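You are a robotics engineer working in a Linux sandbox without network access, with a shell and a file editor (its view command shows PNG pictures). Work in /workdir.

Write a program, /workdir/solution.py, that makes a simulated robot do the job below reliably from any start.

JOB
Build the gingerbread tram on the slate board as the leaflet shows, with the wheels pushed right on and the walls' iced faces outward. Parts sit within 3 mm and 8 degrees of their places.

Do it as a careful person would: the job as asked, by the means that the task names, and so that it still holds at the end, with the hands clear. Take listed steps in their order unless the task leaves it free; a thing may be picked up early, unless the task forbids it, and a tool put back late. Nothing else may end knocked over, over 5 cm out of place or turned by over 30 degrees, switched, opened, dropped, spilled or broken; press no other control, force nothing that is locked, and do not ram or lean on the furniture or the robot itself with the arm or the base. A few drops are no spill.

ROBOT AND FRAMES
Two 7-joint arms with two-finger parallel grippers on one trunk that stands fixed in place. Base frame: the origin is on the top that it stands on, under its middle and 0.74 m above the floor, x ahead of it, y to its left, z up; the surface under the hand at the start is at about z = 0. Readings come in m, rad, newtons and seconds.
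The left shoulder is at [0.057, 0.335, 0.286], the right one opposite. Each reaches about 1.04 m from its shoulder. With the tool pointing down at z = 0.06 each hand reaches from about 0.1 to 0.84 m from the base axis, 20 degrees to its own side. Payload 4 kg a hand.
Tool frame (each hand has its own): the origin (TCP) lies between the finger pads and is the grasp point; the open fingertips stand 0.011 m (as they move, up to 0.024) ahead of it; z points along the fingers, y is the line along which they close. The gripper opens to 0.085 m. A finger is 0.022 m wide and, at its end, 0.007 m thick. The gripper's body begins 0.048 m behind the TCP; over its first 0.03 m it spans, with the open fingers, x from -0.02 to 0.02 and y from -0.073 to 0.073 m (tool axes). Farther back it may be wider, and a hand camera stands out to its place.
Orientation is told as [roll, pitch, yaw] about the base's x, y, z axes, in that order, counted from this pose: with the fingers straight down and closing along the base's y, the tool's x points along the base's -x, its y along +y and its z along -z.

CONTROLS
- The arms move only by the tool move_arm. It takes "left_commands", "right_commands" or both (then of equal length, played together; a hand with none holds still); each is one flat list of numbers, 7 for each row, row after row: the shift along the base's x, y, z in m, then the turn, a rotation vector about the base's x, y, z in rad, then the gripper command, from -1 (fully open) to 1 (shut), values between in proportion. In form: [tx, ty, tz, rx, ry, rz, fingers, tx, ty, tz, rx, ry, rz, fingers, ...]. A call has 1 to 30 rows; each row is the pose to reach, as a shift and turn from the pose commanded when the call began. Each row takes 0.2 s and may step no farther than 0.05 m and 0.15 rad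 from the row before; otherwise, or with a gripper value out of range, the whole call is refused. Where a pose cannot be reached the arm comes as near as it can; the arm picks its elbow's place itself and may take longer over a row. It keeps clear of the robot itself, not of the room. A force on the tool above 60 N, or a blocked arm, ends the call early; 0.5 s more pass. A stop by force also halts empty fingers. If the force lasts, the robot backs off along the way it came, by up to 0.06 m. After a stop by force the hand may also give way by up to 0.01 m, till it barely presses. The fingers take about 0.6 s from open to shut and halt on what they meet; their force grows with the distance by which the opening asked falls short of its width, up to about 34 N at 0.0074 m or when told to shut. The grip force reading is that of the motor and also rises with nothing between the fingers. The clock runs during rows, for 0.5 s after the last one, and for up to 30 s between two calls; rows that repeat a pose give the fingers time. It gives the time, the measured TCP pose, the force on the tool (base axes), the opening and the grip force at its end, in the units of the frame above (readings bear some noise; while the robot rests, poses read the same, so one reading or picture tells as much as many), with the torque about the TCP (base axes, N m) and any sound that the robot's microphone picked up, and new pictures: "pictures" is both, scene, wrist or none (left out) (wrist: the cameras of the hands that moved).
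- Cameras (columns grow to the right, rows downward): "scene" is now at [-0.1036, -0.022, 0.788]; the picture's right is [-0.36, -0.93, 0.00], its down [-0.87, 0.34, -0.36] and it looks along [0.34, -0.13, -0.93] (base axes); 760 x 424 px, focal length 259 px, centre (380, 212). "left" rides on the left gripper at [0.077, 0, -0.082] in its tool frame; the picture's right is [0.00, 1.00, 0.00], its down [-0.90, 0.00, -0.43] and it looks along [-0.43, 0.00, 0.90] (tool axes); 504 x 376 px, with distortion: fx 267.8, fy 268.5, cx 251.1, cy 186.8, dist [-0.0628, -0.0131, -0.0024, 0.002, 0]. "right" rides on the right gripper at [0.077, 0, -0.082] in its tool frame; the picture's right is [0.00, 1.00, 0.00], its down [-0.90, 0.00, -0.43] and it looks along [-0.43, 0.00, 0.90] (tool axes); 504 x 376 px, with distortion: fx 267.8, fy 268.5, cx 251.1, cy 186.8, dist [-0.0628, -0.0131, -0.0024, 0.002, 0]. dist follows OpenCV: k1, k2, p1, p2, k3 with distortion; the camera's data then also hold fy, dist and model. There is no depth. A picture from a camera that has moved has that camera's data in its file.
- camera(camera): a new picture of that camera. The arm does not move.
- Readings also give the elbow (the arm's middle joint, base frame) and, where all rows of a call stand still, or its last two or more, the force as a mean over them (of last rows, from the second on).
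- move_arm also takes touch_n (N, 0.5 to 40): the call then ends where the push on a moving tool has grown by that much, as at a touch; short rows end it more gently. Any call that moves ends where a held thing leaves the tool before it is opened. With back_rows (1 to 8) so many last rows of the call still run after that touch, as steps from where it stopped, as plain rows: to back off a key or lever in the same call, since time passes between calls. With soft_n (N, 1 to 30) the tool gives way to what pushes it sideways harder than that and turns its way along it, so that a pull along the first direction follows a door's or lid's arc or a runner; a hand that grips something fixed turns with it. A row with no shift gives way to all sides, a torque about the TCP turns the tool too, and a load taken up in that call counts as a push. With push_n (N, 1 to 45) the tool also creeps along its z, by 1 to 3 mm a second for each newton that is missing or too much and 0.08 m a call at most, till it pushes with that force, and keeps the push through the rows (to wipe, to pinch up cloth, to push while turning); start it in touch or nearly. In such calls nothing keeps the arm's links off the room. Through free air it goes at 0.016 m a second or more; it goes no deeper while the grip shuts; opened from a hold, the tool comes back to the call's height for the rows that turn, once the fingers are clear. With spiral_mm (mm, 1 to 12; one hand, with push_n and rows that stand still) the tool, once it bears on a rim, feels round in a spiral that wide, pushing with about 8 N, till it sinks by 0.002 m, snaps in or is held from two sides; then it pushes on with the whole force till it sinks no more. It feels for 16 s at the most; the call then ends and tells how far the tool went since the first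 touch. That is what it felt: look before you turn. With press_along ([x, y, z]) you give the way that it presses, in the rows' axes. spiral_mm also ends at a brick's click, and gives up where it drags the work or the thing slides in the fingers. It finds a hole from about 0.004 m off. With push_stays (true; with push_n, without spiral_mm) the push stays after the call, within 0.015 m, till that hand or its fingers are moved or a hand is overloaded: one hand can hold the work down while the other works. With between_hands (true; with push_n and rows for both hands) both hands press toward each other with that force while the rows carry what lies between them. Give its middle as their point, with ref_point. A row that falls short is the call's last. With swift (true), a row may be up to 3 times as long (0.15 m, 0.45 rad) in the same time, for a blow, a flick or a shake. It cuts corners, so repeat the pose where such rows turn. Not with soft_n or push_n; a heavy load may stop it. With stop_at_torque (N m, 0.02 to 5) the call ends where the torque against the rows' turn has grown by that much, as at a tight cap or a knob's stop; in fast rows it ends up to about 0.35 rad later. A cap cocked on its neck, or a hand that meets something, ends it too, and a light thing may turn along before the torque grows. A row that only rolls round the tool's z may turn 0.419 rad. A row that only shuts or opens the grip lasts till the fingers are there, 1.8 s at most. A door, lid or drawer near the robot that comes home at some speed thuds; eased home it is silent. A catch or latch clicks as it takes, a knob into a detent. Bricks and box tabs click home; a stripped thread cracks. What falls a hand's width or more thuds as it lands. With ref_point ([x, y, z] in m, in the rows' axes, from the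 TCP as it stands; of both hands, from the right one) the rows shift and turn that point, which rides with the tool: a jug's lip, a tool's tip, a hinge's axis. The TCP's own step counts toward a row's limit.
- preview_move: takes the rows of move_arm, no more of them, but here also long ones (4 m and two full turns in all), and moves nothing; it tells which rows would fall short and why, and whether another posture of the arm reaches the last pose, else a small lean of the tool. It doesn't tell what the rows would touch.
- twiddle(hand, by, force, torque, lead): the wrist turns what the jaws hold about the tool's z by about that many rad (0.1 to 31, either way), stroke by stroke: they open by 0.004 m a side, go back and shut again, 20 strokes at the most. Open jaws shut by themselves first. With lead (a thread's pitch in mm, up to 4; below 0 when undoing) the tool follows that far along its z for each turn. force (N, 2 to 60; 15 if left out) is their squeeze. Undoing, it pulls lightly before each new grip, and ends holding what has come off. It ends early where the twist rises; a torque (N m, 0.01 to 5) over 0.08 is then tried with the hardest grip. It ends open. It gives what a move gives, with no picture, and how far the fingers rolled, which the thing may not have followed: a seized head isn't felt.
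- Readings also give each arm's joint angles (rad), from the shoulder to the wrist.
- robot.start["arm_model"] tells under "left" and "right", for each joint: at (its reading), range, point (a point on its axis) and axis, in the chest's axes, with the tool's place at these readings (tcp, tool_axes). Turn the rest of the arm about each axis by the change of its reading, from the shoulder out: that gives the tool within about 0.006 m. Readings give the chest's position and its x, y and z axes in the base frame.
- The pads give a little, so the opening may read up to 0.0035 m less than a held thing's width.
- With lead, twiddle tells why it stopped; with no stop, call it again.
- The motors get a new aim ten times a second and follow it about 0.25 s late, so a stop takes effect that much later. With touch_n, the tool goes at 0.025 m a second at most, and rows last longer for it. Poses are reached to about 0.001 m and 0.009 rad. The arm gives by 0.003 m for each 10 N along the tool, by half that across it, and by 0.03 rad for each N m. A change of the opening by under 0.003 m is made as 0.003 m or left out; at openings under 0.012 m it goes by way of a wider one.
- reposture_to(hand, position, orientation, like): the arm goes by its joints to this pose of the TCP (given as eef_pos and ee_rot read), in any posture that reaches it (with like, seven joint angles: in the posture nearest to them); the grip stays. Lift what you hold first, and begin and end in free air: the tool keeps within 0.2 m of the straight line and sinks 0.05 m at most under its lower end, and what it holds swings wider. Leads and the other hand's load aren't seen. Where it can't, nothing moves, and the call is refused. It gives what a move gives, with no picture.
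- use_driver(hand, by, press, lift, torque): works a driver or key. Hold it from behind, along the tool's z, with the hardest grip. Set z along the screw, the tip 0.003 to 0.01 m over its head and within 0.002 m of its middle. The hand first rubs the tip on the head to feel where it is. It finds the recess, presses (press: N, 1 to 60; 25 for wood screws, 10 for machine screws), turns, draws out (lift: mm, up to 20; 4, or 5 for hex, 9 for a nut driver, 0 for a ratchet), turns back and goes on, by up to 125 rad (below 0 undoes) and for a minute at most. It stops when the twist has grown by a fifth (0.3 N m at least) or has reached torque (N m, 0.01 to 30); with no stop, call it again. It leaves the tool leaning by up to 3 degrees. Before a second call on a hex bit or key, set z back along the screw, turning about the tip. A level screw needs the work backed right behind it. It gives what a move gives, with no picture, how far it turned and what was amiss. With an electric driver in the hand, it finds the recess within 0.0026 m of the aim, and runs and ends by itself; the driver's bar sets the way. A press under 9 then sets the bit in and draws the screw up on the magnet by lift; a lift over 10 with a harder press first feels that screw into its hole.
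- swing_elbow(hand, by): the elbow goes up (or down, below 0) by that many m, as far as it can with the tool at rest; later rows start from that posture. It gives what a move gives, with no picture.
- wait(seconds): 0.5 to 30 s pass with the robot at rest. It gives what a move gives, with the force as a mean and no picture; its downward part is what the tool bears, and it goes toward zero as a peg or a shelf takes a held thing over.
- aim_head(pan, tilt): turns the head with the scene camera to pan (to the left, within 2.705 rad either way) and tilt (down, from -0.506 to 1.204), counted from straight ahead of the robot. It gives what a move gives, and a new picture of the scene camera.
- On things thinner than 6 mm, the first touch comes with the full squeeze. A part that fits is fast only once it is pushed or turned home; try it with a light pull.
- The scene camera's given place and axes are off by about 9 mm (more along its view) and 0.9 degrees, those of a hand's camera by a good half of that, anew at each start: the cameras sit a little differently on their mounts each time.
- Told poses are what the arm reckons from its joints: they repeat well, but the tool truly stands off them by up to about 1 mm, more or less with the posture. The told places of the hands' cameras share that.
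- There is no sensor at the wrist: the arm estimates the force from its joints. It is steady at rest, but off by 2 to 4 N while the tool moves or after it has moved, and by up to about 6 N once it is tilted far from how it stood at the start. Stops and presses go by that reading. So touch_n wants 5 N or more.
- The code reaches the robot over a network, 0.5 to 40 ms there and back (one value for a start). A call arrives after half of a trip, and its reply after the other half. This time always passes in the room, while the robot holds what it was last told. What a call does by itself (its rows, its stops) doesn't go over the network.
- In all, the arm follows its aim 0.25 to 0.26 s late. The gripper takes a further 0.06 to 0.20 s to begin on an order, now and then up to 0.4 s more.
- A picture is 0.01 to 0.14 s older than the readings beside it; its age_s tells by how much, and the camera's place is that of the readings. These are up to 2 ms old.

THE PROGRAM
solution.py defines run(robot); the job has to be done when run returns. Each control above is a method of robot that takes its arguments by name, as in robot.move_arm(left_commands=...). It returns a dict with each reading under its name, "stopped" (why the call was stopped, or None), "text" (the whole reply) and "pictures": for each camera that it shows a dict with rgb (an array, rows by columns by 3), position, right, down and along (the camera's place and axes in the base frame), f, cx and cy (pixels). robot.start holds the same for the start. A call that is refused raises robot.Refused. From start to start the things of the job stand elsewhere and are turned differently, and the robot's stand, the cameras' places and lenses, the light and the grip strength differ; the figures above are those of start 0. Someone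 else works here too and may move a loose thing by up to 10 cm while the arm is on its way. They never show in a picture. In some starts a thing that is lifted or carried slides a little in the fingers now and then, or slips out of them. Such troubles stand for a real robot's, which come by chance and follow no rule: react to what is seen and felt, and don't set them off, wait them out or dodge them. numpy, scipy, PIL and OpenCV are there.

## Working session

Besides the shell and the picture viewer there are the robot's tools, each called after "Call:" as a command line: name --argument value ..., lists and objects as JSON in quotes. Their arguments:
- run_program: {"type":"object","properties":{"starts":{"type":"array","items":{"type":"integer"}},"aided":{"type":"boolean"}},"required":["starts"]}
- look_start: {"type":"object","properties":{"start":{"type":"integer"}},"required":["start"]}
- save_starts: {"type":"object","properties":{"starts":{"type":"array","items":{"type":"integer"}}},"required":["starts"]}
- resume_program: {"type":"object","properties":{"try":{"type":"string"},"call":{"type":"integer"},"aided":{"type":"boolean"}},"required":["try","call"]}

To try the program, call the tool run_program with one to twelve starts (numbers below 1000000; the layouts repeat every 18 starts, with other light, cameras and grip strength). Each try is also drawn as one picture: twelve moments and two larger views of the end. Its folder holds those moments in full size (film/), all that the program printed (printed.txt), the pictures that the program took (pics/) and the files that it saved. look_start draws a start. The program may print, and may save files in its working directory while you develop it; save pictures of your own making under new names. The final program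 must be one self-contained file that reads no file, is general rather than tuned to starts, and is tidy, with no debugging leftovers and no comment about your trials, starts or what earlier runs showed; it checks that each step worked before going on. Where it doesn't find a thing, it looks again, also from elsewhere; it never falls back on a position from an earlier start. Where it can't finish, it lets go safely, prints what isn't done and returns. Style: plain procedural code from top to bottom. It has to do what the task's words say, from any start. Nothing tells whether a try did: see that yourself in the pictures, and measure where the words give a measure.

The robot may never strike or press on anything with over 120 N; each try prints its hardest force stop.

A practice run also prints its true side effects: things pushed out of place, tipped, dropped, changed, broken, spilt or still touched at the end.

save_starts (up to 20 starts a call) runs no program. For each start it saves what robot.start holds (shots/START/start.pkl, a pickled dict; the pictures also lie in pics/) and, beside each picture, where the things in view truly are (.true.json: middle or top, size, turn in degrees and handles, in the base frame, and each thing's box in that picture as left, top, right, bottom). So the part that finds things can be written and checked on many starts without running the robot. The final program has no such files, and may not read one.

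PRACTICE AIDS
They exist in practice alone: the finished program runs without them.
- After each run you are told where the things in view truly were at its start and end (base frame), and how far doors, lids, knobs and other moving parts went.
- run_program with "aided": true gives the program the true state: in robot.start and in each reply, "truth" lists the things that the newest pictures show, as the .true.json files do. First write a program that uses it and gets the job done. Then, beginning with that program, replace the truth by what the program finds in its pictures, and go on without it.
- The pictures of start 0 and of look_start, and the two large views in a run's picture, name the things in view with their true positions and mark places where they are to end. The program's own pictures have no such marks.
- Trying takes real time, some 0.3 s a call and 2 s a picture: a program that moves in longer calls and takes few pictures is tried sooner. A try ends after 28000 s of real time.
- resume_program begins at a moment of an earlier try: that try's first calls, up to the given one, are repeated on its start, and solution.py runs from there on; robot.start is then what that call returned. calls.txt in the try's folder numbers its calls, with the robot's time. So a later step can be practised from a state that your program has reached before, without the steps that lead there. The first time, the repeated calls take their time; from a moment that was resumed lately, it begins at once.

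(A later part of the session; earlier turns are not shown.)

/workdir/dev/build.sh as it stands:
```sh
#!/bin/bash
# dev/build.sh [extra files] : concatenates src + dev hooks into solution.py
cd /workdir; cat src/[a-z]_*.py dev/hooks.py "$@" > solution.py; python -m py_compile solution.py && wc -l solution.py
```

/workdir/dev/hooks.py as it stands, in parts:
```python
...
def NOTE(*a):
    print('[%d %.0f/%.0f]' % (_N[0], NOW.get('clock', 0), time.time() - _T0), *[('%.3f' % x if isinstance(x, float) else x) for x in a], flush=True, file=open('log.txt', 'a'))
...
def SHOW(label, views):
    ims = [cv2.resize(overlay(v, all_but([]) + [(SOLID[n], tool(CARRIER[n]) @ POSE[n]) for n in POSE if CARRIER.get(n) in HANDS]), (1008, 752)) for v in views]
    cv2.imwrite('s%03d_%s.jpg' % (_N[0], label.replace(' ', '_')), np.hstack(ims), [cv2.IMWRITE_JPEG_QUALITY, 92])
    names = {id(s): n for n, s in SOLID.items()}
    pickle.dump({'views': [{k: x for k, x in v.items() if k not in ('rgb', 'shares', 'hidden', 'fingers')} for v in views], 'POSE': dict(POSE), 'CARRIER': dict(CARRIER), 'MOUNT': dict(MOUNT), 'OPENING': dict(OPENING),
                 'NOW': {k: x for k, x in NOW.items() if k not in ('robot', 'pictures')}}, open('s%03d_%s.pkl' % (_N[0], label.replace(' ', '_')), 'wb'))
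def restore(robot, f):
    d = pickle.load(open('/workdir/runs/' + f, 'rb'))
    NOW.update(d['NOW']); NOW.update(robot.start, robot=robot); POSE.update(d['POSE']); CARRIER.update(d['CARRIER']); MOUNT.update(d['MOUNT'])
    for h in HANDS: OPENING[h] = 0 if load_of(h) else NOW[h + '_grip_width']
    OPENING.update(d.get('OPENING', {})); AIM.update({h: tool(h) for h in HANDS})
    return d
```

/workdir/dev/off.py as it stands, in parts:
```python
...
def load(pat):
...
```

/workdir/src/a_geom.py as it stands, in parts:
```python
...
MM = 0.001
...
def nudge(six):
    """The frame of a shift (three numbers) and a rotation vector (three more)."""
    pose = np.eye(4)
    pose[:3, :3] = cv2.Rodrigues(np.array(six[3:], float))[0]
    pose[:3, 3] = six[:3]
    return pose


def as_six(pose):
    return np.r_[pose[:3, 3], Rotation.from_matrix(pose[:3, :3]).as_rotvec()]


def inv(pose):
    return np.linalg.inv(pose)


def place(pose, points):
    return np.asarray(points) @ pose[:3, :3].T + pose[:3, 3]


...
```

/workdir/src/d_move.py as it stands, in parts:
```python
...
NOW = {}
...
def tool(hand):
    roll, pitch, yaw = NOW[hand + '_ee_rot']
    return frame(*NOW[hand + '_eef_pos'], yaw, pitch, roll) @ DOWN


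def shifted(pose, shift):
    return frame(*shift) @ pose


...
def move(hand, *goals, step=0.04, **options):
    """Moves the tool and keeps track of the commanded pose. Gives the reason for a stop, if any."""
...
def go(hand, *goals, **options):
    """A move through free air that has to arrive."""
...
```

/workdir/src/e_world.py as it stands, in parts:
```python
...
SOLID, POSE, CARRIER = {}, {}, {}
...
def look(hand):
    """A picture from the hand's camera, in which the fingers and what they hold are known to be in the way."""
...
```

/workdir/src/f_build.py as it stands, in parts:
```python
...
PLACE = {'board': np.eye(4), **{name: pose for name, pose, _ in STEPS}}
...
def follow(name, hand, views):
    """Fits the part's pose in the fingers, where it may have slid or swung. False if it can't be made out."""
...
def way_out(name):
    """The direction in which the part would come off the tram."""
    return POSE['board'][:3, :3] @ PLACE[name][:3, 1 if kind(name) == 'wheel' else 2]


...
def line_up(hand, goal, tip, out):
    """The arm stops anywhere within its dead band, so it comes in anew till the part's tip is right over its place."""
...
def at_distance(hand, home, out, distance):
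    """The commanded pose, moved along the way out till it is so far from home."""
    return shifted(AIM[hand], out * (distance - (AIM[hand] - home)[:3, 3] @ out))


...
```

```bash
cd /workdir && cat runs/024_start20/printed.txt; sed -n '/grip floor/,$p' runs/024_start20/log.txt | cut -c1-200 | head -220
```

```text
Trying again: it found no way there; nothing moved
Trying again: it found no way there; nothing moved
Trying again: it found no way there; nothing moved
Trying again: it found no way there; nothing moved
Trying again: the sign 2 and its place are not both to be seen
Trying again: a pose was not reached
The tram is built.
[179 444/377] grip floor ('left', 0, 0, False, False) 0.437
[182 452/382] TROUBLE floor it found no way there; nothing moved
[185 455/386] grip floor ('left', 0, 0, False, True) 0.437
[186 455/386] TROUBLE floor it found no way there; nothing moved
[189 458/392] grip floor ('left', 0, 0, False, False) 0.837
[190 458/395] TROUBLE floor it found no way there; nothing moved
[193 465/401] grip floor ('left', 0, 0, False, True) 0.837
[194 465/403] TROUBLE floor it found no way there; nothing moved
[197 471/408] grip floor ('left', 1, 0, False, False) 0.936
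[201 482/417]   spot floor [ 0.52 -0.03 -0.09 -0.65  3.05  1.29] 0.961 499
[201 482/417]   shows floor 0.992
[203 484/419] part floor [ 0.   -0.01  0.02 -2.34  0.57  0.03] 0.958 1018 z 0.743
[206 488/423] width 52.800 16.700 [-1.1, 1.2, -1.5]
[212 496/431] held floor [  0.14   0.16   1.26   0.59 -15.36   0.61] 0.731 313 0.731 1
[212 496/431]   spot board [-1.89 -2.07 -0.4  -6.77  0.68 -2.92] 0.937 624
[212 496/431]   shows board 0.982
[214 499/435] place [392.53 -76.53  -0.  ] [ 0.03  0.    0.02  0.18 -0.18  0.05] 0.969 1128
[216 501/439] held floor [ 0.04 -0.09 -0.07  0.    1.15  0.53] 0.743 307 0.743 1
[216 501/439] place [392.4  -76.12   0.39] [ 0.03  0.    0.02  0.18 -0.15  0.02] 0.971 1300
[218 507/443] pushed [-0.39 -0.13  3.56] [-0.1, -0.7, -0.6]
[219 507/445] held floor [-0.25  0.14 -0.43  0.2  -0.43  0.1 ] 0.743 295 0.743 1
[219 507/445] place [392.03 -76.04   0.66] [ 0.03  0.    0.02  0.16 -0.17  0.04] 0.973 1299
[219 507/445] caught floor (0, 0) (np.float64(3.7168776181122967), np.float64(0.44609828518500544), np.float64(0.0027144760786155303))
[220 510/448] pushed [-0.06 -0.26 -0.88] [0.2, -0.6, 3.3]
[224 514/451]   shows floor 0.984
[224 514/451] CHECK floor [-0.04 -0.28  0.4   2.81  2.61 -2.24] 0.904 384 True
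[224 514/453] grip end wall 1 ('left', 1, 0, False, False) 0.818
[229 524/458]   spot end wall holder [ 0.   -1.76 -0.98 -8.35  4.03 -3.78] 0.926 426
[229 524/458]   shows end wall holder 0.969
[229 524/458] facing 0.098
[231 526/459] part end wall 1 [ 0.17 -0.24 -0.28 -3.14 -2.42  0.03] 0.832 268 z 0.118
[234 530/462] width 5.600 29.200 [-1.5, 1.1, 0.8]
[240 537/470] held end wall 1 [-0.11  0.28  0.16  0.61 -3.38  0.61] 0.646 51 0.646 1
[240 537/470]   spot board [ 0.39  1.    0.01  8.34 -0.44  0.73] 0.871 663
[240 537/471]   shows board 0.982
[242 539/474] place [391.71 -76.61   0.37] [ 0.04 -0.05  0.11 -0.35 -0.56 -0.22] 0.930 651
[246 546/482] across [ 2.08  1.76  0.4  -2.48 -1.33  2.04] 0.969 615
[246 546/483] held end wall 1 [-0.11  0.52  0.07 -1.62 -0.9  -0.18] 0.836 97 0.836 2
[246 546/483] place [392.12 -76.07   0.14] [ 0.04 -0.03  0.11 -0.78 -1.01 -0.4 ] 0.905 1063
[249 552/489] pushed [-0.5  -0.58  5.48] [-1.2, -0.7, -3.0]
[251 552/492] across [ 1.82  1.32 -0.45 -2.33 -1.77  1.82] 0.952 575
[251 552/492] held end wall 1 [ 0.05 -0.33  0.08  0.21  2.75  0.78] 0.784 87 0.784 2
[251 552/492] place [392.06 -76.46   0.14] [ 0.01 -0.    0.12 -0.41 -0.59 -1.06] 0.877 1052
[251 552/492] caught end wall 1 (0, 0) (np.float64(5.369997537056818), np.float64(0.5546490773473629), np.float64(0.006491114203510623))
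[252 556/496] pushed [-0.82 -0.67 -0.83] [-0.9, 0.2, 3.2]
[257 564/502]   shows end wall 1 0.915
[257 564/502] CHECK end wall 1 [  0.79  -1.07  -1.74  -5.97  -1.37 -11.49] 0.906 125 True
[257 564/502] grip end wall 2 ('right', 0, 0, False, False) 0.248
[263 585/513]   spot end wall holder [-0.96  2.09  0.02  1.65 -1.9   4.94] 0.893 502
[263 585/513]   shows end wall holder 0.964
[263 585/513] facing 0.094
[265 586/515] part end wall 2 [-0.13 -0.17 -0.13 -1.58  3.22  0.66] 0.885 656 z 0.155
[268 592/518] width 72.800 13.200 [-0.9, -0.3, 4.1]
[274 607/534] SLID end wall 2 [-3.54  1.22  1.25  0.4  14.09  0.97] 0.860 461 0.727 1
[274 607/534]   spot board [ 1.91  1.16 -0.23 -0.92 -4.7  -0.16] 0.941 515
[274 607/534]   shows board 0.989
[276 610/538] place [389.63 -76.44   0.94] [-0.25  0.12  0.3   0.27  0.69 -1.16] 0.916 394
[278 612/542] held end wall 2 [-0.17 -0.02  0.22  0.33  3.18  0.23] 0.831 453 0.831 1
[278 612/542] place [389.72 -76.29   0.55] [-0.3   0.14  0.3   0.22  0.57 -1.17] 0.938 525
[283 621/551] pushed [ 0.2  -0.35  5.68] [-1.8, 0.0, 1.7]
[284 621/553] held end wall 2 [-0.19  0.12  0.26 -0.25 -5.69  0.88] 0.813 427 0.813 1
[284 621/553] place [389.57 -76.48   0.47] [-0.32  0.12  0.24  0.32  0.99 -0.85] 0.933 527
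[284 621/553] caught end wall 2 (0, 0) (np.float64(5.521365484170786), np.float64(0.7484118538023201), np.float64(0.006637693540808922))
[285 625/558] pushed [ 0.5   0.13 -2.1 ] [0.7, 1.1, 3.5]
[289 629/561]   shows end wall 2 0.921
[289 629/561] CHECK end wall 2 [ 0.25  0.28 -0.4   7.3   1.8  -3.99] 0.926 226 True
[289 629/562] grip side wall 1 ('right', 0, 0, False, False) 0.332
[294 636/566]   spot side wall holder [ 2.44  1.71 -0.86  1.76  0.76 -3.07] 0.918 1023
[294 636/566]   shows side wall holder 0.967
[294 636/566] facing 0.057
[296 638/568] part side wall 1 [ 0.11 -0.41 -0.1  -7.48 -1.64  2.21] 0.788 626 z -0.125
[299 642/571] width 5.100 29.100 [-0.4, -1.1, 2.8]
[305 650/580] held side wall 1 [ 0.07  0.36 -0.    0.28  0.11 -2.53] 0.635 80 0.635 1
[305 650/581]   spot board [ 0.13  0.16 -0.07 -0.01 -2.35  2.53] 0.846 721
[305 650/581]   shows board 0.975
[307 652/584] place [389.52 -76.21   0.34] [ 0.3  -0.08 -0.65 -0.86  0.37 -2.71] 0.881 357
[311 660/594] across [-1.76 -2.79 -1.07  0.16  2.12 -6.67] 0.824 413
[311 660/596] held side wall 1 [-0.21  0.77 -1.12 -4.66  1.19 -2.86] 0.899 187 0.899 2
[311 660/596] place [389.58 -76.36   0.2 ] [ 0.21 -0.09 -0.59 -1.26 -0.05 -2.48] 0.855 443
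[314 670/607] pushed [-0.2   0.2  21.96] [-0.9, -0.6, 1.2]
[316 670/609] across [-1.3  -2.83 -0.96 -0.09  0.79 -6.02] 0.824 383
[316 670/609] held side wall 1 [-0.16  0.15  0.72 -3.7   2.22 -2.08] 0.938 195 0.938 2
[316 670/610] place [389.69 -76.53   0.37] [ 0.16 -0.16 -0.57 -2.54 -0.29 -2.34] 0.846 521
[316 670/610] caught side wall 1 (0, 0) (np.float64(20.974904971364378), np.float64(0.6022020293821766), np.float64(0.005475924390204035))
[317 677/617] pushed [ 0.58 -0.4   0.16] [-0.9, 0.0, 8.0]
[322 686/624]   shows side wall 1 0.955
[322 686/624] CHECK side wall 1 [ 0.26 -0.77 -0.06  9.47  6.46 -8.92] 0.902 193 True
[322 686/624] grip side wall 2 ('right', 0, 0, False, False) 0.050
[327 692/629]   spot side wall holder [-0.27  0.34  0.33 -0.69  1.12  0.67] 0.875 349
[327 692/629]   shows side wall holder 0.980
[327 692/629] facing 0.043
[329 693/631] part side wall 2 [  0.76  -0.78  -0.42 -13.59  -6.83   4.31] 0.858 700 z 0.027
[332 698/634] width 5.100 29.000 [-0.3, -0.2, 2.8]
[338 712/650] held side wall 2 [-0.   -0.52 -0.01  0.03 -0.72  2.28] 0.479 45 0.479 1
[338 712/651]   spot board [-0.12  0.43 -0.68  4.99  3.89 -0.24] 0.835 750
[338 712/651]   shows board 0.970
[340 714/656] place [389.5  -76.76   0.03] [-0.1  -0.13 -0.16 -1.26 -1.13 -5.42] 0.847 276
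[344 722/666] across [-1.07 -2.53 -0.64 -1.12  0.22 -7.49] 0.832 342
[344 722/668] held side wall 2 [ 1.03 -0.29  2.11 -2.03  6.06 -0.33] 0.866 278 0.866 2
[344 722/668] place [389.79 -76.27  -0.17] [-0.06 -0.23 -0.3  -1.66 -0.9  -4.59] 0.802 316
[347 733/679] pushed [-0.14 -0.3  22.02] [0.1, 0.7, 1.0]
[349 733/683] across [-0.89 -2.38 -0.35 -0.5   0.74 -8.52] 0.854 293
[349 733/683] held side wall 2 [ 0.33 -0.5   1.4  -0.07 -3.34 -2.33] 0.978 180 0.978 2
[349 733/683] place [390.02 -76.63  -0.48] [-0.15 -0.13 -0.17 -1.02 -1.03 -4.5 ] 0.804 390
[349 733/683] caught side wall 2 (0, 0) (np.float64(20.848815821594904), np.float64(0.3516248980877272), np.float64(0.004841892397496553))
[350 741/691] pushed [ 0.73 -0.13  1.16] [-1.5, -1.4, 8.3]
[355 749/699]   shows side wall 2 0.961
[355 749/699] CHECK side wall 2 [ 0.28 -0.35  0.92 16.37 -0.93 -8.94] 0.996 228 True
[355 749/700] grip roof ('right', 0, 0, False, True) 0.285
[360 762/707]   spot roof [ 0.02 -0.05  0.13  0.72 -1.98 -0.98] 0.996 665
[360 762/707]   shows roof 0.848
[362 764/709] part roof [-0.    0.01  0.01  1.52  0.15  0.08] 0.995 1452 z 0.624
[365 768/712] width 29.100 18.200 [-0.1, -0.6, 1.3]
[371 782/730] SLID roof [  0.71  -0.74   7.03   1.59 -15.83  -0.65] 0.755 352 0.393 1
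[371 782/731]   spot board [ 0.27  0.48 -1.57 -7.42 -6.03 -1.79] 0.761 391
[371 782/731]   shows board 0.952
[373 786/738] place [389.48 -76.33  -0.75] [ 0.11  0.07 -0.21  0.32 -0.67 -0.67] 0.621 467
[375 790/744] held roof [ 0.41  0.01 -0.13 -0.64 -1.6  -0.02] 0.801 415 0.801 1
[375 790/745] place [389.41 -76.54  -0.54] [ 0.09  0.07 -0.19  0.34 -0.66 -0.76] 0.622 476
[380 799/755] pushed [0.12 0.05 8.33] [0.0, -0.5, 2.3]
[381 799/758] held roof [-0.42  0.28 -0.31 -0.05 -5.01 -0.56] 0.838 378 0.838 1
[381 799/759] place [389.81 -76.52  -0.42] [ 0.07  0.01 -0.15  0.03 -0.63 -0.13] 0.622 508
[381 799/759] caught roof (0, 0) (np.float64(8.450298927886942), np.float64(0.33338976533040443), np.float64(0.004215200069364392))
[382 805/766] pushed [-0.4  -0.43 -0.25] [-0.7, -0.3, 5.8]
[386 809/772]   shows roof 0.968
[386 809/772] CHECK roof [-0.27  0.64  0.95 -3.95  6.7  -1.01] 0.972 522 True
[386 809/774] grip sign 1 ('left', 0, 0, False, False) 0.272
[392 830/785]   spot sign 1 [-0.73 -1.97  1.62  0.36  0.83 42.86] 0.931 81
[392 830/785]   shows sign 1 0.847
[394 831/786] part sign 1 [-0.18 -0.08  0.05 -6.1  13.14  5.43] 0.919 182 z 0.167
[397 835/789] width 33.300 17.800 [0.2, -1.2, -1.1]
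[403 842/797] held sign 1 [ 0.52  0.01 -0.69  2.67  5.71 -3.62] 0.875 63 0.875 1
[403 842/798]   spot board [-3.05 -1.9  -0.11 -6.14  4.   -2.94] 0.908 977
[403 842/798]   shows board 0.940
[405 845/804] place [392.65 -77.1    0.34] [-0.08 -0.01 -0.04 -0.97  1.08  0.04] 0.977 1384
[407 849/809] held sign 1 [ 0.81 -0.03  1.07 -1.71 -2.05  2.28] 0.804 45 0.804 1
[407 849/810] place [392.56 -77.29   0.57] [-0.06 -0.01 -0.02 -1.18  1.18  0.19] 0.973 1820
[410 856/818] pushed [-0.01 -0.11  2.1 ] [-0.2, -2.8, -2.1]
[411 856/820] held sign 1 [ 0.03 -0.    0.13 -0.76 -6.61  0.93] 0.901 64 0.901 1
[411 856/820] place [392.86 -77.08   0.72] [-0.05 -0.01 -0.02 -0.88  1.1   0.32] 0.970 1732
[411 856/820] caught sign 1 (0, 0) (np.float64(1.8319832672125345), np.float64(0.1507013805417471), np.float64(0.009418720942493223))
[412 859/826] pushed [-0.64  0.08  1.44] [-0.5, -2.2, 5.1]
[416 863/831]   shows sign 1 0.833
[416 863/831] CHECK sign 1 [ -0.42   0.78   1.43 -23.73  -4.38  10.13] 0.628 54 True
[416 863/833] grip sign 2 ('left', 0, 0, False, True) 0.102
[421 872/838]   spot sign 2 [ 1.24  1.27  1.15 -1.65 -0.03 18.97] 0.931 81
[421 872/838]   shows sign 2 0.833
[423 873/839] part sign 2 [-0.01 -0.06  0.08 -0.87  0.67 -1.57] 0.910 181 z 1.063
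[426 878/842] width 33.300 17.400 [-1.5, -0.3, -1.4]
[432 886/852] held sign 2 [-0.1  -0.   -0.85 -1.1   3.86  1.5 ] 0.694 50 0.694 1
[432 886/853]   spot board [ 0.77 -0.4   0.32  2.14 -4.88 -1.31] 0.941 621
[432 886/854]   shows board 0.982
[434 890/859] place [392.83 -76.23   0.55] [-0.07  0.03 -0.07 -0.42  1.19  0.96] 0.963 652
[436 894/866] SLID sign 2 [   0.85   -0.      3.19   -0.14 -247.05    0.23] 0.514 38 0.417 1
[436 894/866] place [392.88 -76.23   0.48] [-0.04  0.05 -0.08 -0.6   1.1   1.34] 0.949 822
[438 901/875] pushed [-1.91 -0.07  9.82] [-0.6, 0.1, -0.5]
[439 901/877] SLID sign 2 [ -0.81  -0.    -5.36  -0.84 337.52   0.71] 0.727 24 0.328 1
[439 901/878] place [393.06 -76.02   0.46] [-0.09  0.02 -0.06 -0.46  0.65  0.65] 0.965 790
[439 901/878] caught sign 2 (0, 0) (np.float64(17.124230002635983), np.float64(9.002652551526468), np.float64(0.34474307876821514))
[441 904/885] held sign 2 [ 0.17 -0.   -0.2  -0.44  1.91  0.63] 0.391 18 0.391 1
[441 904/885] TROUBLE sign 2 the sign 2 and its place are not both to be seen
[447 911/894] SLID sign 2 [ -1.21  -0.     2.53   0.39 -83.06  -0.4 ] 0.708 51 0.653 1
[447 911/895]   spot board [-0.43  0.16 -0.25  2.38 -0.42 -1.12] 0.938 732
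[447 911/895]   shows board 0.978
[449 914/901] place [393.04 -76.65   0.62] [-0.16  0.04 -0.07 -0.06  0.85  1.12] 0.971 794
[451 918/907] SLID sign 2 [   0.52    0.      3.18    0.03 -256.36    0.01] 0.541 40 0.431 1
[451 918/908] place [393.07 -76.03   0.31] [-0.13  0.03 -0.08 -0.08  0.78  0.87] 0.955 961
[453 926/917] pushed [-1.72  0.04  9.78] [-0.9, -0.6, 0.6]
[454 926/919] SLID sign 2 [  2.77  -0.    -6.75  -0.79 218.12   0.75] 0.596 34 0.361 1
[454 926/920] place [392.97 -76.21   0.2 ] [-0.18  0.03 -0.07 -0.21  0.54  0.85] 0.966 927
[454 926/920] caught sign 2 (0, 0) (np.float64(18.310302618420536), np.float64(8.591943279218592), np.float64(0.22776552844674203))
[456 929/928] held sign 2 [ 0.26 -0.   -0.57 -0.97  6.15  1.3 ] 0.464 32 0.464 1
[456 929/929] place [392.9  -76.13   0.55] [-0.13  0.04 -0.05 -0.22  0.5   0.82] 0.966 926
[457 932/933] short [-2.7   1.48 -2.69 13.57  7.6   0.23]
[458 933/935] short [-0.1  -0.02 -2.59 -0.38 -0.79 -1.83]
[458 933/935] TROUBLE sign 2 a pose was not reached
[464 937/942] SLID sign 2 [ -0.97  -0.     1.41  -0.08 -74.13   0.2 ] 0.700 49 0.571 1
[464 937/943]   spot board [-0.72 -0.14 -0.18  0.71  9.98 -1.26] 0.949 654
[464 937/943]   shows board 0.978
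[466 940/949] place [393.27 -76.55   0.74] [-0.01 -0.03 -0.07  0.58  0.62 -0.85] 0.966 678
[468 944/955] SLID sign 2 [-2.28 -0.    2.18  0.67 81.1  -0.6 ] 0.817 58 0.611 1
[468 944/956] place [393.09 -76.41   0.59] [-0.   -0.02 -0.06  0.83  0.64 -0.82] 0.963 848
[470 951/963] pushed [ 0.13 -0.23  2.6 ] [0.1, -1.5, 0.0]
[471 951/965] held sign 2 [-0.34 -0.   -0.05  0.25 -2.63 -0.22] 0.389 28 0.389 1
[471 951/965] caught sign 2 (0, 0) False
[473 954/972] SLID sign 2 [-1.98 -0.    1.52  0.41 66.09 -0.37] 0.629 44 0.547 1
[473 954/973] place [392.85 -76.3    0.2 ] [ 0.   -0.01 -0.05  0.26  0.01 -0.2 ] 0.940 831
[477 962/982] pushed [0.42 0.29 1.86] [-0.8, -2.0, -1.7]
[478 962/985] SLID sign 2 [  1.29   0.    -0.47   0.11 -38.6   -0.04] 0.549 39 0.472 1
[478 962/985] place [392.68 -75.96   0.26] [ 0.1  -0.02 -0.03  0.43 -0.62 -0.5 ] 0.964 973
[478 962/985] caught sign 2 (0, 0) (np.float64(2.115498546327188), np.float64(0.7699489830140751), np.float64(0.04090003112506066))
[479 967/992] pushed [-2.94  0.39  1.69] [-1.5, -1.9, 4.0]
[483 971/998]   shows sign 2 0.857
[483 971/998] CHECK sign 2 [ 0.1  -0.35 -0.01  5.72 14.35 -0.62] 0.691 56 True
[483 971/1002] grip pantograph ('left', 0, -15, False, False) 1.316
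[488 983/1009]   spot pantograph holder [-0.69  1.41  0.81 -4.58  2.55  0.49] 0.961 245
[488 983/1009]   shows pantograph holder 0.962
[490 985/1011] part pantograph [-0.43 -0.02 -0.41  0.85 19.41  0.41] 0.962 176 z -0.701
[493 989/1013] width 5.600 28.900 [0.1, -0.1, -2.5]
[499 998/1024] held pantograph [ -1.07   0.26   0.05   0.04 -14.94  -0.04] 1.000 26 1.000 1
[499 998/1025]   spot board [-0.12  0.62 -0.22  0.02  0.05  1.32] 0.930 1065
[499 998/1025]   shows board 0.946
[501 1001/1030] place [392.55 -76.96   0.25] [-0.24 -0.   -0.06 -0.51  0.04  0.47] 0.995 1246
[505 1013/1044] across [ 1.52  1.51 -0.33  0.8  -1.71  2.2 ] 0.877 649
[505 1013/1044] SLID pantograph [ 1.94 -0.14 -1.8   2.05  5.57  0.58] 0.896 43 0.792 2
[505 1013/1045] place [392.51 -76.7    0.34] [-0.27  0.   -0.02 -0.42  0.11  0.43] 0.994 1651
[510 1022/1055] pushed [-0.18  0.25 13.13] [-2.6, -0.4, -2.4]
[512 1022/1059] across [ 1.55  1.48 -0.44  0.81 -2.06  2.42] 0.873 639
[512 1022/1059] held pantograph [-0.33 -0.01 -0.21  1.4  -1.1   0.2 ] 0.904 47 0.904 2
[512 1022/1059] place [392.49 -76.68   0.43] [-0.17  0.   -0.04 -0.46  0.32  0.43] 0.993 1620
[512 1022/1059] caught pantograph (0, 0) (np.float64(13.31085874026506), np.float64(0.36214008785649515), np.float64(0.004966509282379663))
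[515 1025/1065] across [ 1.49  1.49 -0.42  0.94 -2.15  1.81] 0.880 655
[515 1025/1065] held pantograph [-0.01 -0.06  0.58  1.55 -1.35  0.21] 0.936 44 0.936 2
[515 1025/1066] place [392.48 -76.66   0.51] [-0.14  0.   -0.04 -0.43  0.22  0.45] 0.994 1641
[517 1032/1070] pushed [-0.14  0.23  5.49] [-1.4, -2.4, -1.8]
[519 1032/1075] across [ 1.29  1.36 -0.45  1.01 -2.01  1.84] 0.868 629
[519 1032/1075] held pantograph [ 0.34  0.19  0.04  0.5   2.25 -0.36] 0.943 33 0.943 2
[519 1032/1075] place [392.32 -76.51   0.4 ] [-0.14  0.   -0.04 -0.49  0.21  0.41] 0.992 1623
[519 1032/1075] caught pantograph (0, 0) (np.float64(5.465127507213071), np.float64(0.9682257822794427), np.float64(0.0056832873696851475))
[520 1036/1080] pushed [-0.8  -0.15  0.18] [-1.6, -1.9, 1.8]
```

```bash
cd /workdir && sed -n 186,204p runs/024_start40/calls.txt | cut -c1-220; sed -n 125,150p runs/024_start40/log.txt | cut -c1-200; cat dev/x3.py; python - <<'E'
import json,glob
f=sorted(glob.glob('/workdir/shots/4/pics/*scene*.true.json'))[0]
print(json.dumps(json.load(open(f)))[:1800])
E
```

```text
186 435.2 s preview_move
187 436.8 s move_arm
188 436.8 s camera
189 439.4 s move_arm
190 439.4 s camera
191 441.9 s move_arm
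192 441.9 s camera
193 444.4 s move_arm
194 445.6 s move_arm
195 446.7 s move_arm
196 450.1 s move_arm
197 450.1 s camera
198 452.9 s move_arm
199 452.9 s camera
200 455.4 s move_arm
201 458.7 s move_arm
202 458.7 s camera
203 461.7 s move_arm
204 461.7 s camera
[172 413/367]   shows wheel 4 0.780
[172 413/367] CHECK wheel 4 [ 0.22  0.3  -0.05  5.89  0.46  7.99] 0.381 8 True
[172 413/369] grip floor ('left', 0, 0, False, False) 0.369
[177 422/375]   spot floor [ 0.34 -0.68  0.03 -2.04  3.03  0.72] 0.989 534
[177 422/375]   shows floor 0.966
[179 423/376] part floor [ 0.01 -0.05  0.04 -4.58  0.65  0.22] 0.952 1147 z 0.505
[182 427/379] width 39.200 14.700 [1.7, -1.3, 0.8]
[188 437/388] held floor [ -0.57   0.28   1.8    0.9  -19.76   0.05] 0.734 354 0.734 1
[188 437/388]   spot board [ 0.01 -0.23 -0.01  1.    0.62  0.3 ] 0.930 571
[188 437/389]   shows board 0.980
[190 439/392] place [378.8   28.93   0.08] [-0.   -0.    0.01  0.14 -0.01 -0.03] 0.975 1106
[192 442/396] held floor [ 0.21 -0.25  0.03  0.21 -4.16  0.88] 0.747 375 0.747 1
[192 442/396] place [378.7   28.86   0.29] [ 0.   -0.    0.03  0.13  0.05 -0.01] 0.967 1608
[196 450/403] pushed [-0.2   0.46  9.6 ] [-0.7, 2.1, 10.9]
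[197 450/404] held floor [-0.12  0.07  0.38 -0.19 -6.09  1.42] 0.752 379 0.752 1
[197 450/405] place [378.63  29.08   0.34] [0.   0.   0.02 0.15 0.15 0.03] 0.973 1643
[197 450/405] caught floor (0, 0) (np.float64(9.16491060325281), np.float64(0.7440180013021295), np.float64(0.00611321289242919))
[199 453/409] held floor [ 0.03  0.04 -0.15  0.81  0.57 -0.53] 0.766 386 0.766 1
[199 453/409] place [378.56  28.93   0.34] [-0.   -0.    0.01  0.12 -0.   -0.01] 0.974 1618
[201 459/414] pushed [-0.63  0.26  9.23] [-0.5, 2.5, 11.4]
[202 459/416] held floor [-0.08  0.1   0.16 -0.27 -3.94  1.02] 0.757 381 0.757 1
[202 459/416] place [378.56  28.81   0.24] [0.01 0.   0.01 0.25 0.14 0.02] 0.970 1642
[202 459/416] caught floor (0, 0) (np.float64(9.18045687273316), np.float64(0.7336147973271507), np.float64(0.0084723916692971))
[204 462/421] held floor [ 0.1   0.03 -0.48  0.81 -0.12 -0.44] 0.758 382 0.758 1
[204 462/421] place [378.53  29.06   0.29] [0.   0.   0.02 0.26 0.09 0.01] 0.972 1619
[209 471/429] pushed [-0.24  1.26  9.1 ] [-2.4, -1.0, 12.4]

_note = NOTE
def lower_in(name, hand, home, depth):
    global NOTE
    out, catch = way_out(name), min(depth, 30 * MM)
    tip = place(POSE[name], [0, 0, SOLID[name]['low'][2]])
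    centre = np.zeros(2)
    NOTE = lambda *a: None
    for axis in (0, 1):
        res = []
        for d in (0, .5, -.5, 1, -1, 1.5, -1.5, 2, -2):
            o = centre.copy(); o[axis] += d
            h = home @ frame(*o * MM)
            line_up(hand, shifted(h, out * (catch + 2.5 * MM)), tip, out)
            real = (inv(home) @ tool(hand))[axis, 3] / MM
            left = push(hand, h, out, catch - 6 * MM)
            res.append((o[axis], real, (catch - left) / MM, bool(NOW['stopped'])))
            go(hand, shifted(h, out * (catch + 2.5 * MM)), step=0.003)
        res.sort()
        _note('MAP', name, 'xy'[axis], ' '.join('%.1f:%.1f%s' % (r[1], r[2], '*' * r[3]) for r in res))
        best = max(r[2] for r in res)
        centre[axis] = np.mean([r[1] for r in res if r[2] > min(best, 5.3) - 0.8])
    NOTE = _note
    h = home @ frame(*centre * MM)
    line_up(hand, shifted(h, out * (catch + 2.5 * MM)), tip, out)
    left = push(hand, h, out, -2.5 * MM)
    for n in (12, 16):
        if left > 2.5 * MM:
            move(hand, shifted(h, -2.5 * MM * out), step=0.001, touch_n=n); left = (tool(hand) - home)[:3, 3] @ out
            NOTE('MAP harder', n, left / MM, NOW[hand + '_ft_force'])
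    v = [look(hand)]
    P = POSE[name]; POSE[name] = measure_held(name, hand, v)
    NOTE('MAP in', name, centre, left / MM, 'seen part-place', as_six(inv(measure_place(name, v) @ inv(POSE[name])) @ tool(hand)) / MM)
    SHOW(name + ' in', v)
    return left < catch - 2 * MM
{"time_s": 0.0, "things": [{"name": "slate board", "centre": [0.379, 0.029, 0.03], "size": [0.23, 0.13, 0.059], "yaw": -86.0, "tilt": 0, "foot_top_z": [0.0, 0.059], "box": [348, 163, 434, 207]}, {"name": "chocolate wheel", "centre": [0.281, 0.298, 0.02], "size": [0.028, 0.028, 0.011], "yaw": -113.0, "tilt": 90, "foot_top_z": [0.002, 0.037], "box": [281, 202, 292, 211]}, {"name": "chocolate wheel", "centre": [0.327, 0.279, 0.02], "size": [0.028, 0.028, 0.011], "yaw": -113.0, "tilt": 90, "foot_top_z": [0.002, 0.037], "box": [292, 187, 302, 196]}, {"name": "chocolate wheel", "centre": [0.254, 0.233, 0.02], "size": [0.028, 0.028, 0.011], "yaw": -113.0, "tilt": 90, "foot_top_z": [0.002, 0.037], "box": [303, 213, 314, 222]}, {"name": "chocolate wheel", "centre": [0.3, 0.214, 0.02], "size": [0.028, 0.028, 0.011], "yaw": -113.0, "tilt": 90, "foot_top_z": [0.002, 0.037], "box": [314, 198, 325, 207]}, {"name": "gingerbread floor", "centre": [0.177, -0.216, 0.012], "size": [0.176, 0.054, 0.024], "yaw": 11.0, "tilt": 0, "foot_top_z": [0.0, 0.024], "box": [466, 229, 503, 301]}, {"name": "gingerbread end wall", "centre": [0.43, 0.378, 0.053], "size": [0.074, 0.006, 0.09], "yaw": -104.0, "tilt": 0, "foot_top_z": [0.008, 0.098], "box": [250, 138, 282, 161]}, {"name": "gingerbread end wall", "centre": [0.401, 0.262, 0.053], "size": [0.074, 0.006, 0.09], "yaw": -104.0, "tilt": 0, "foot_top_z": [0.008, 0.098], "box": [291, 151, 321, 173]}, {"name": "gingerbread side wall", "centre": [0.418, -0.246, 0.036], "size": [0.168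, 0.006, 0.06], "yaw": -87.0, "tilt": 0, "foot_top_z": [0.006, 0.066], "box": [462, 167, 531, 180]}, {"name": "gingerbread side wall", "centre": [0.47, -0.243, 0.036], "size": [0.168, 0.006, 0.06], "yaw": -87.0, "tilt": 0, "foot_top_z": [0.006, 0.066], "box": [460, 151, 52
```

View /workdir/runs/024_start40/s197_floor_place.jpg

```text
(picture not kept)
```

```bash
cd /workdir && cat > dev/x4.py <<'E'

def run(robot):
    restore(robot, '024_start40/s199_floor_place.pkl')
    name, hand = 'floor', 'left'
    goal = POSE['board'] @ PLACE[name]
    out = way_out(name)
    tip = place(POSE[name], [0, 0, 0])
    def trial(label, six, force=9):
        home = goal @ nudge(np.array(six) * MM) @ inv(POSE[name])
        line_up(hand, shifted(home, out * 16 * MM), tip, out)
        before = as_six(inv(goal) @ tool(hand) @ POSE[name]) / MM
        move(hand, at_distance(hand, home, out, 4 * MM), step=0.001, touch_n=force)
        NOTE(label, six, 'before', before, 'after', as_six(inv(goal) @ tool(hand) @ POSE[name]) / MM, NOW[hand + '_ft_force'], NOW[hand + '_moment'], bool(NOW['stopped']))
        go(hand, at_distance(hand, home, out, 18 * MM), step=0.004)
    for yaw in (0, -10, 10, -20, 20):
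        trial('yaw', [-0.5, 0.45, 0, 0, 0, yaw])
    for roll in (-20, 20, -40, 40):
        trial('roll', [-0.5, 0.45, 0, roll, 0, 0])
    for pitch in (-20, 20):
        trial('pitch', [-0.5, 0.45, 0, 0, pitch, 0])
    for x, y in ((-1, .45), (0, .45), (-.5, 1), (-.5, 0)):
        trial('shift', [x, y, 0, 0, 0, 0])
    v = look(hand); SHOW('end', [v]); follow(name, hand, [v])
    NOTE([t for t in NOW.get('truth', []) if 'floor' in t['name'] or 'board' in t['name']] if isinstance(NOW.get('truth'), list) else NOW.get('truth'))
E
dev/build.sh dev/x4.py
```

```text
1321 solution.py
```

Call:
resume_program --try "024_start40" --call 199 --aided true

```text
start 40: the program ran to its end; ended at 581 s after 86 calls; force stops 0; side effects: tram floor is still touched; picture: runs/025_start40/film.png
truly, at the start (base frame, m): slate board middle [0.379, 0.029, 0.03], turned -86.0 degrees; chocolate wheel middle [0.281, 0.298, 0.02], turned -113.0 degrees; chocolate wheel middle [0.327, 0.279, 0.02], turned -113.0 degrees; chocolate wheel middle [0.254, 0.233, 0.02], turned -113.0 degrees; chocolate wheel middle [0.3, 0.214, 0.02], turned -113.0 degrees; gingerbread floor middle [0.177, -0.216, 0.012], turned 11.0 degrees; gingerbread end wall middle [0.43, 0.378, 0.053], turned -104.0 degrees; gingerbread end wall middle [0.401, 0.262, 0.053], turned -104.0 degrees; gingerbread side wall middle [0.418, -0.246, 0.036], turned -87.0 degrees; gingerbread side wall middle [0.47, -0.243, 0.036], turned -87.0 degrees; gingerbread roof middle [0.345, -0.241, 0.01], turned -95.0 degrees; marzipan sign middle [0.199, 0.158, 0.009], turned 90.0 degrees; marzipan sign middle [0.214, 0.101, 0.009], turned -117.0 degrees; chocolate pantograph middle [0.214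, 0.406, 0.033], turned -108.0 degrees; biscuit holder middle [0.415, 0.32, 0.011], turned -104.0 degrees; biscuit holder middle [0.291, 0.256, 0.006], turned -113.0 degrees
truly, at the end (base frame, m): slate board middle [0.379, 0.029, 0.03], turned -86.0 degrees; chocolate wheel middle [0.357, 0.06, 0.03], turned 94.0 degrees; chocolate wheel middle [0.396, 0.063, 0.03], turned -86.0 degrees; chocolate wheel middle [0.362, -0.004, 0.03], turned 94.0 degrees; chocolate wheel middle [0.401, -0.001, 0.031], turned -86.0 degrees; gingerbread floor middle [0.379, 0.029, 0.078], turned 94.0 degrees; gingerbread end wall middle [0.43, 0.378, 0.053], turned -104.0 degrees; gingerbread end wall middle [0.401, 0.262, 0.053], turned -104.0 degrees; gingerbread side wall middle [0.418, -0.246, 0.036], turned -87.0 degrees; gingerbread side wall middle [0.47, -0.243, 0.036], turned -87.0 degrees; gingerbread roof middle [0.345, -0.241, 0.01], turned -95.0 degrees; marzipan sign middle [0.199, 0.158, 0.009], turned 90.0 degrees; marzipan sign middle [0.214, 0.101, 0.009], turned -117.0 degrees; chocolate pantograph middle [0.214, 0.406, 0.033], turned -108.0 degrees; biscuit holder middle [0.291, 0.256, 0.006], turned -113.0 degrees; leaflet middle [0.656, 0.025, 0.133], turned -102.0 degrees
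```

```bash
cd /workdir && cat runs/025_start40/log.txt | cut -c1-260
```

```text
[2 457/274] yaw [-0.5, 0.45, 0, 0, 0, 0] before [-0.63  0.43 15.54  2.78  5.5  -2.39] after [-0.24  0.81  9.34  4.77 -1.5  -0.2 ] [-0.6, -0.9, 0.4] [0.07, 0.16, 0.13] True
[8 466/283] yaw [-0.5, 0.45, 0, 0, 0, -10] before [-0.77  0.13 16.04  4.78  0.49 -9.25] after [-0.24  0.81  9.34  4.77 -1.51 -9.2 ] [0.9, -1.8, -0.5] [0.4, 0.36, 0.21] True
[15 476/291] yaw [-0.5, 0.45, 0, 0, 0, 10] before [-1.28  0.08 15.84  2.76  0.5   8.74] after [-0.78  0.44  9.64  4.76 -1.49  8.8 ] [0.6, 0.4, 1.7] [-0.07, 0.23, 0.05] True
[18 481/296] yaw [-0.5, 0.45, 0, 0, 0, -20] before [ -0.44   0.44  16.14   2.79   0.5  -18.26] after [ -0.36   1.13   9.24   4.73  -5.51 -15.09] [-0.3, 0.2, -0.3] [-0.08, 0.03, 0.05] True
[24 490/304] yaw [-0.5, 0.45, 0, 0, 0, 20] before [-0.46  0.59 16.14  4.72  3.51 17.67] after [-0.75  0.66  9.44  5.73  3.52 16.67] [1.3, 0.0, 0.9] [-0.01, 0.36, 0.08] True
[31 500/311] roll [-0.5, 0.45, 0, -20, 0, 0] before [ -0.78   0.45  16.64 -18.23   5.51  -0.47] after [ -0.17   0.9    9.04 -16.23   3.51  -0.39] [0.8, 0.4, 0.5] [-0.01, 0.3, -0.01] True
[37 509/317] roll [-0.5, 0.45, 0, 20, 0, 0] before [-0.84  0.21 16.26 25.77  3.48 -0.28] after [-0.22  0.49  9.16 25.77 -1.51  0.8 ] [-0.2, -1.1, 0.3] [0.02, 0.15, 0.05] True
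[44 519/324] roll [-0.5, 0.45, 0, -40, 0, 0] before [ -1.06   0.05  16.06 -37.22   5.54  -1.54] after [ -0.23   0.79   9.06 -35.22   3.56  -2.44] [1.7, -0.5, -1.1] [0.27, 0.59, 0.06] True
[48 525/329] roll [-0.5, 0.45, 0, 40, 0, 0] before [-0.45  0.43 16.29 42.77  0.43 -2.21] after [-0.17  0.43  9.29 42.77 -1.57 -2.2 ] [0.6, 0.4, 1.5] [0.0, 0.33, 0.13] True
[55 536/336] pitch [-0.5, 0.45, 0, 0, -20, 0] before [ -0.95   0.23  16.04   0.74 -15.49  -1.8 ] after [ -0.5    1.1    8.24   2.74 -20.49  -0.67] [-0.6, -0.7, 5.6] [0.34, 0.31, 0.11] False
[62 546/344] pitch [-0.5, 0.45, 0, 0, 20, 0] before [-1.19 -0.01 16.17  4.79 24.49 -0.9 ] after [-0.02  0.94  8.37  7.79 24.49 -0.86] [2.2, -1.6, -0.1] [0.18, 0.4, 0.09] True
[69 556/352] shift [-1, 0.45, 0, 0, 0, 0] before [-0.7   0.74 16.25  5.77  7.49 -0.44] after [-0.1   0.99  8.85  7.77  5.49 -0.38] [-0.1, -0.3, -1.2] [0.12, 0.16, 0.01] True
[76 566/360] shift [0, 0.45, 0, 0, 0, 0] before [ 0.5   0.66 15.75  5.77  7.49 -0.44] after [-0.1   0.59  8.65  7.77  7.49 -0.43] [0.9, -3.6, 0.4] [0.3, 0.24, 0.04] True
[79 572/365] shift [-0.5, 1, 0, 0, 0, 0] before [-0.5   1.11 16.45  7.77  5.49 -0.38] after [-0.39  1.04  8.65  5.77  5.49 -0.38] [1.8, -1.1, 1.0] [0.27, 0.34, 0.08] True
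[84 580/370] shift [-0.5, 0, 0, 0, 0, 0] before [-0.56 -0.09 16.25  7.77  7.49 -0.43] after [-0.44  0.32  9.04  7.77  2.49 -0.3 ] [1.6, -1.1, 1.1] [0.17, 0.41, 0.05] True
[86 581/372] held floor [-0.19 -0.1  -0.64  1.18 -5.11 -1.71] 0.767 386 0.767 1
[86 581/372] [{'name': 'slate board', 'centre': [0.379, 0.029, 0.03], 'size': [0.23, 0.13, 0.059], 'yaw': -86.0, 'tilt': 0, 'foot_top_z': [0.0, 0.059]}, {'name': 'gingerbread floor', 'centre': [0.379, 0.029, 0.078], 'size': [0.176, 0.054, 0.024], 'yaw': 94.0, 
```

```bash
cd /workdir && cat > dev/x4.py <<'E'

def run(robot):
    restore(robot, '024_start40/s199_floor_place.pkl')
    name, hand = 'floor', 'left'
    goal = POSE['board'] @ PLACE[name]
    out = way_out(name)
    tip = place(POSE[name], [0, 0, 0])
    home = goal @ nudge(np.array([-0.3, 0.6, 0, 0, 0, 0]) * MM) @ inv(POSE[name])
    line_up(hand, shifted(home, out * 16 * MM), tip, out)
    for d in np.arange(14, -4, -1.0):
        goal_ = at_distance(hand, home, out, d * MM)
        move(hand, goal_, goal_, goal_, step=0.001)
        NOTE('cmd', d, as_six(inv(goal) @ tool(hand) @ POSE[name]) / MM, NOW[hand + '_ft_force'], NOW[hand + '_moment'], NOW[hand + '_grip_width'] / MM, NOW.get('sound'))
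        if NOW[hand + '_ft_force'][2] > 24: break
    v = look(hand); SHOW('end', [v]); follow(name, hand, [v])
    NOTE(NOW['text'])
    NOTE([t for t in NOW.get('truth', []) if 'floor' in t['name'] or 'board' in t['name']] if isinstance(NOW.get('truth'), list) else NOW.get('truth'))
E
dev/build.sh dev/x4.py
```

```text
1314 solution.py
```

Call:
resume_program --try "024_start40" --call 199 --aided true

```text
start 40: the program ran to its end; ended at 483 s after 22 calls; force stops 0; side effects: tram floor is still touched; picture: runs/026_start40/film.png
truly, at the start (base frame, m): slate board middle [0.379, 0.029, 0.03], turned -86.0 degrees; chocolate wheel middle [0.281, 0.298, 0.02], turned -113.0 degrees; chocolate wheel middle [0.327, 0.279, 0.02], turned -113.0 degrees; chocolate wheel middle [0.254, 0.233, 0.02], turned -113.0 degrees; chocolate wheel middle [0.3, 0.214, 0.02], turned -113.0 degrees; gingerbread floor middle [0.177, -0.216, 0.012], turned 11.0 degrees; gingerbread end wall middle [0.43, 0.378, 0.053], turned -104.0 degrees; gingerbread end wall middle [0.401, 0.262, 0.053], turned -104.0 degrees; gingerbread side wall middle [0.418, -0.246, 0.036], turned -87.0 degrees; gingerbread side wall middle [0.47, -0.243, 0.036], turned -87.0 degrees; gingerbread roof middle [0.345, -0.241, 0.01], turned -95.0 degrees; marzipan sign middle [0.199, 0.158, 0.009], turned 90.0 degrees; marzipan sign middle [0.214, 0.101, 0.009], turned -117.0 degrees; chocolate pantograph middle [0.214, 0.406, 0.033], turned -108.0 degrees; biscuit holder middle [0.415, 0.32, 0.011], turned -104.0 degrees; biscuit holder middle [0.291, 0.256, 0.006], turned -113.0 degrees
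truly, at the end (base frame, m): slate board middle [0.379, 0.029, 0.03], turned -86.0 degrees; chocolate wheel middle [0.357, 0.06, 0.03], turned 94.0 degrees; chocolate wheel middle [0.396, 0.062, 0.03], turned -86.0 degrees; chocolate wheel middle [0.362, -0.004, 0.03], turned 94.0 degrees; chocolate wheel middle [0.401, -0.001, 0.031], turned -86.0 degrees; gingerbread floor middle [0.379, 0.029, 0.061], turned 94.0 degrees; gingerbread end wall middle [0.43, 0.378, 0.053], turned -104.0 degrees; gingerbread end wall middle [0.401, 0.262, 0.053], turned -104.0 degrees; gingerbread side wall middle [0.418, -0.246, 0.036], turned -87.0 degrees; gingerbread side wall middle [0.47, -0.243, 0.036], turned -87.0 degrees; gingerbread roof middle [0.345, -0.241, 0.01], turned -95.0 degrees; marzipan sign middle [0.199, 0.158, 0.009], turned 90.0 degrees; marzipan sign middle [0.214, 0.101, 0.009], turned -117.0 degrees; chocolate pantograph middle [0.214, 0.406, 0.033], turned -108.0 degrees; biscuit holder middle [0.291, 0.256, 0.006], turned -113.0 degrees; leaflet middle [0.656, 0.025, 0.133], turned -102.0 degrees
```

```bash
cd /workdir && cat runs/026_start40/log.txt | cut -c1-460
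```

```text
[4 458/4] cmd 14.000 [-0.95  0.16 13.54  2.77  5.5  -1.39] [1.5, 0.1, 0.2] [-0.13, 0.33, 0.02] 39.200 None
[5 459/5] cmd 13.000 [-1.06  0.07 12.44  2.77  5.5  -1.39] [1.4, -0.2, 0.0] [-0.06, 0.32, 0.04] 39.200 None
[6 461/6] cmd 12.000 [-0.95  0.16 10.94  2.77  5.5  -1.39] [-1.5, -1.3, -0.8] [0.11, -0.11, 0.05] 39.200 None
[7 462/8] cmd 11.000 [-0.95  0.16 10.64  2.77  5.5  -1.39] [-1.4, -1.3, -0.8] [0.11, -0.1, 0.05] 39.200 None
[8 464/9] cmd 10.000 [-0.63  0.32  9.74  4.77  2.49 -2.31] [-1.8, -0.9, -0.3] [0.27, -0.08, 0.02] 39.200 None
[9 465/10] cmd 9.000 [-0.24  0.5   9.34  4.77  0.5  -0.25] [-2.2, -1.0, 1.3] [0.3, -0.04, 0.05] 39.200 None
[10 467/11] cmd 8.000 [-0.32  0.5   9.24  4.77  2.5  -0.31] [-2.1, -1.1, 2.0] [0.3, -0.03, 0.06] 39.200 None
[11 468/13] cmd 7.000 [-0.21  0.59  9.24  4.77  2.5  -0.31] [-2.6, -0.7, 4.0] [0.29, -0.02, 0.04] 39.200 None
[12 469/14] cmd 6.000 [-0.2   0.69  9.24  4.77  2.5  -0.31] [-3.1, -0.3, 6.1] [0.32, -0.01, 0.05] 39.200 None
[13 471/15] cmd 5.000 [-0.19  0.89  8.94  4.77  2.5  -0.31] [-3.4, 0.1, 8.0] [0.32, 0.04, 0.05] 39.200 None
[14 472/17] cmd 4.000 [-0.23  0.82  8.84  2.77  3.5  -0.34] [-3.8, 0.4, 10.0] [0.32, 0.03, 0.06] 39.200 None
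[15 474/18] cmd 3.000 [-0.36  0.33  8.74  2.77  3.5  -0.34] [-3.6, 0.9, 11.3] [0.27, 0.0, 0.06] 39.200 None
[16 475/19] cmd 2.000 [-0.8  -0.02  6.24  2.77 -1.5  -2.2 ] [-2.6, 0.3, 10.8] [0.35, 0.1, 0.1] 39.700 None
[17 477/21] cmd 1.000 [-0.52  0.14  1.85  2.76  7.5   1.55] [1.6, 0.8, 1.7] [-0.06, 0.42, 0.11] 39.700 None
[18 478/23] cmd 0.000 [-0.52  0.14  1.45  2.76  7.5   1.55] [1.6, 0.8, 2.8] [-0.05, 0.43, 0.1] 39.700 None
[19 480/24] cmd -1.000 [-0.53  0.04 -0.15  2.76  7.5   1.55] [1.0, 0.7, 2.0] [-0.07, 0.28, 0.12] 39.700 None
[20 481/26] cmd -2.000 [-0.52  0.04 -0.55  2.76  7.5   1.55] [0.5, 1.1, 3.6] [-0.09, 0.29, 0.11] 39.700 None
[21 482/28] cmd -3.000 [-0.81  0.26 -1.05  2.76  7.5   1.55] [0.8, 1.1, 3.8] [-0.09, 0.33, 0.12] 39.700 None
[22 482/29] SLID floor [  1.15  -1.22  -2.36   9.43 -47.09  -7.45] 0.742 382 0.542 1
[22 482/29] taken
[22 482/29] [{'name': 'slate board', 'centre': [0.379, 0.029, 0.03], 'size': [0.23, 0.13, 0.059], 'yaw': -86.0, 'tilt': 0, 'foot_top_z': [0.0, 0.059]}, {'name': 'gingerbread floor', 'centre': [0.379, 0.029, 0.061], 'size': [0.176, 0.054, 0.024], 'yaw': 94.0, 'tilt': 2, 'foot_top_z': [0.045, 0.076]}]
```

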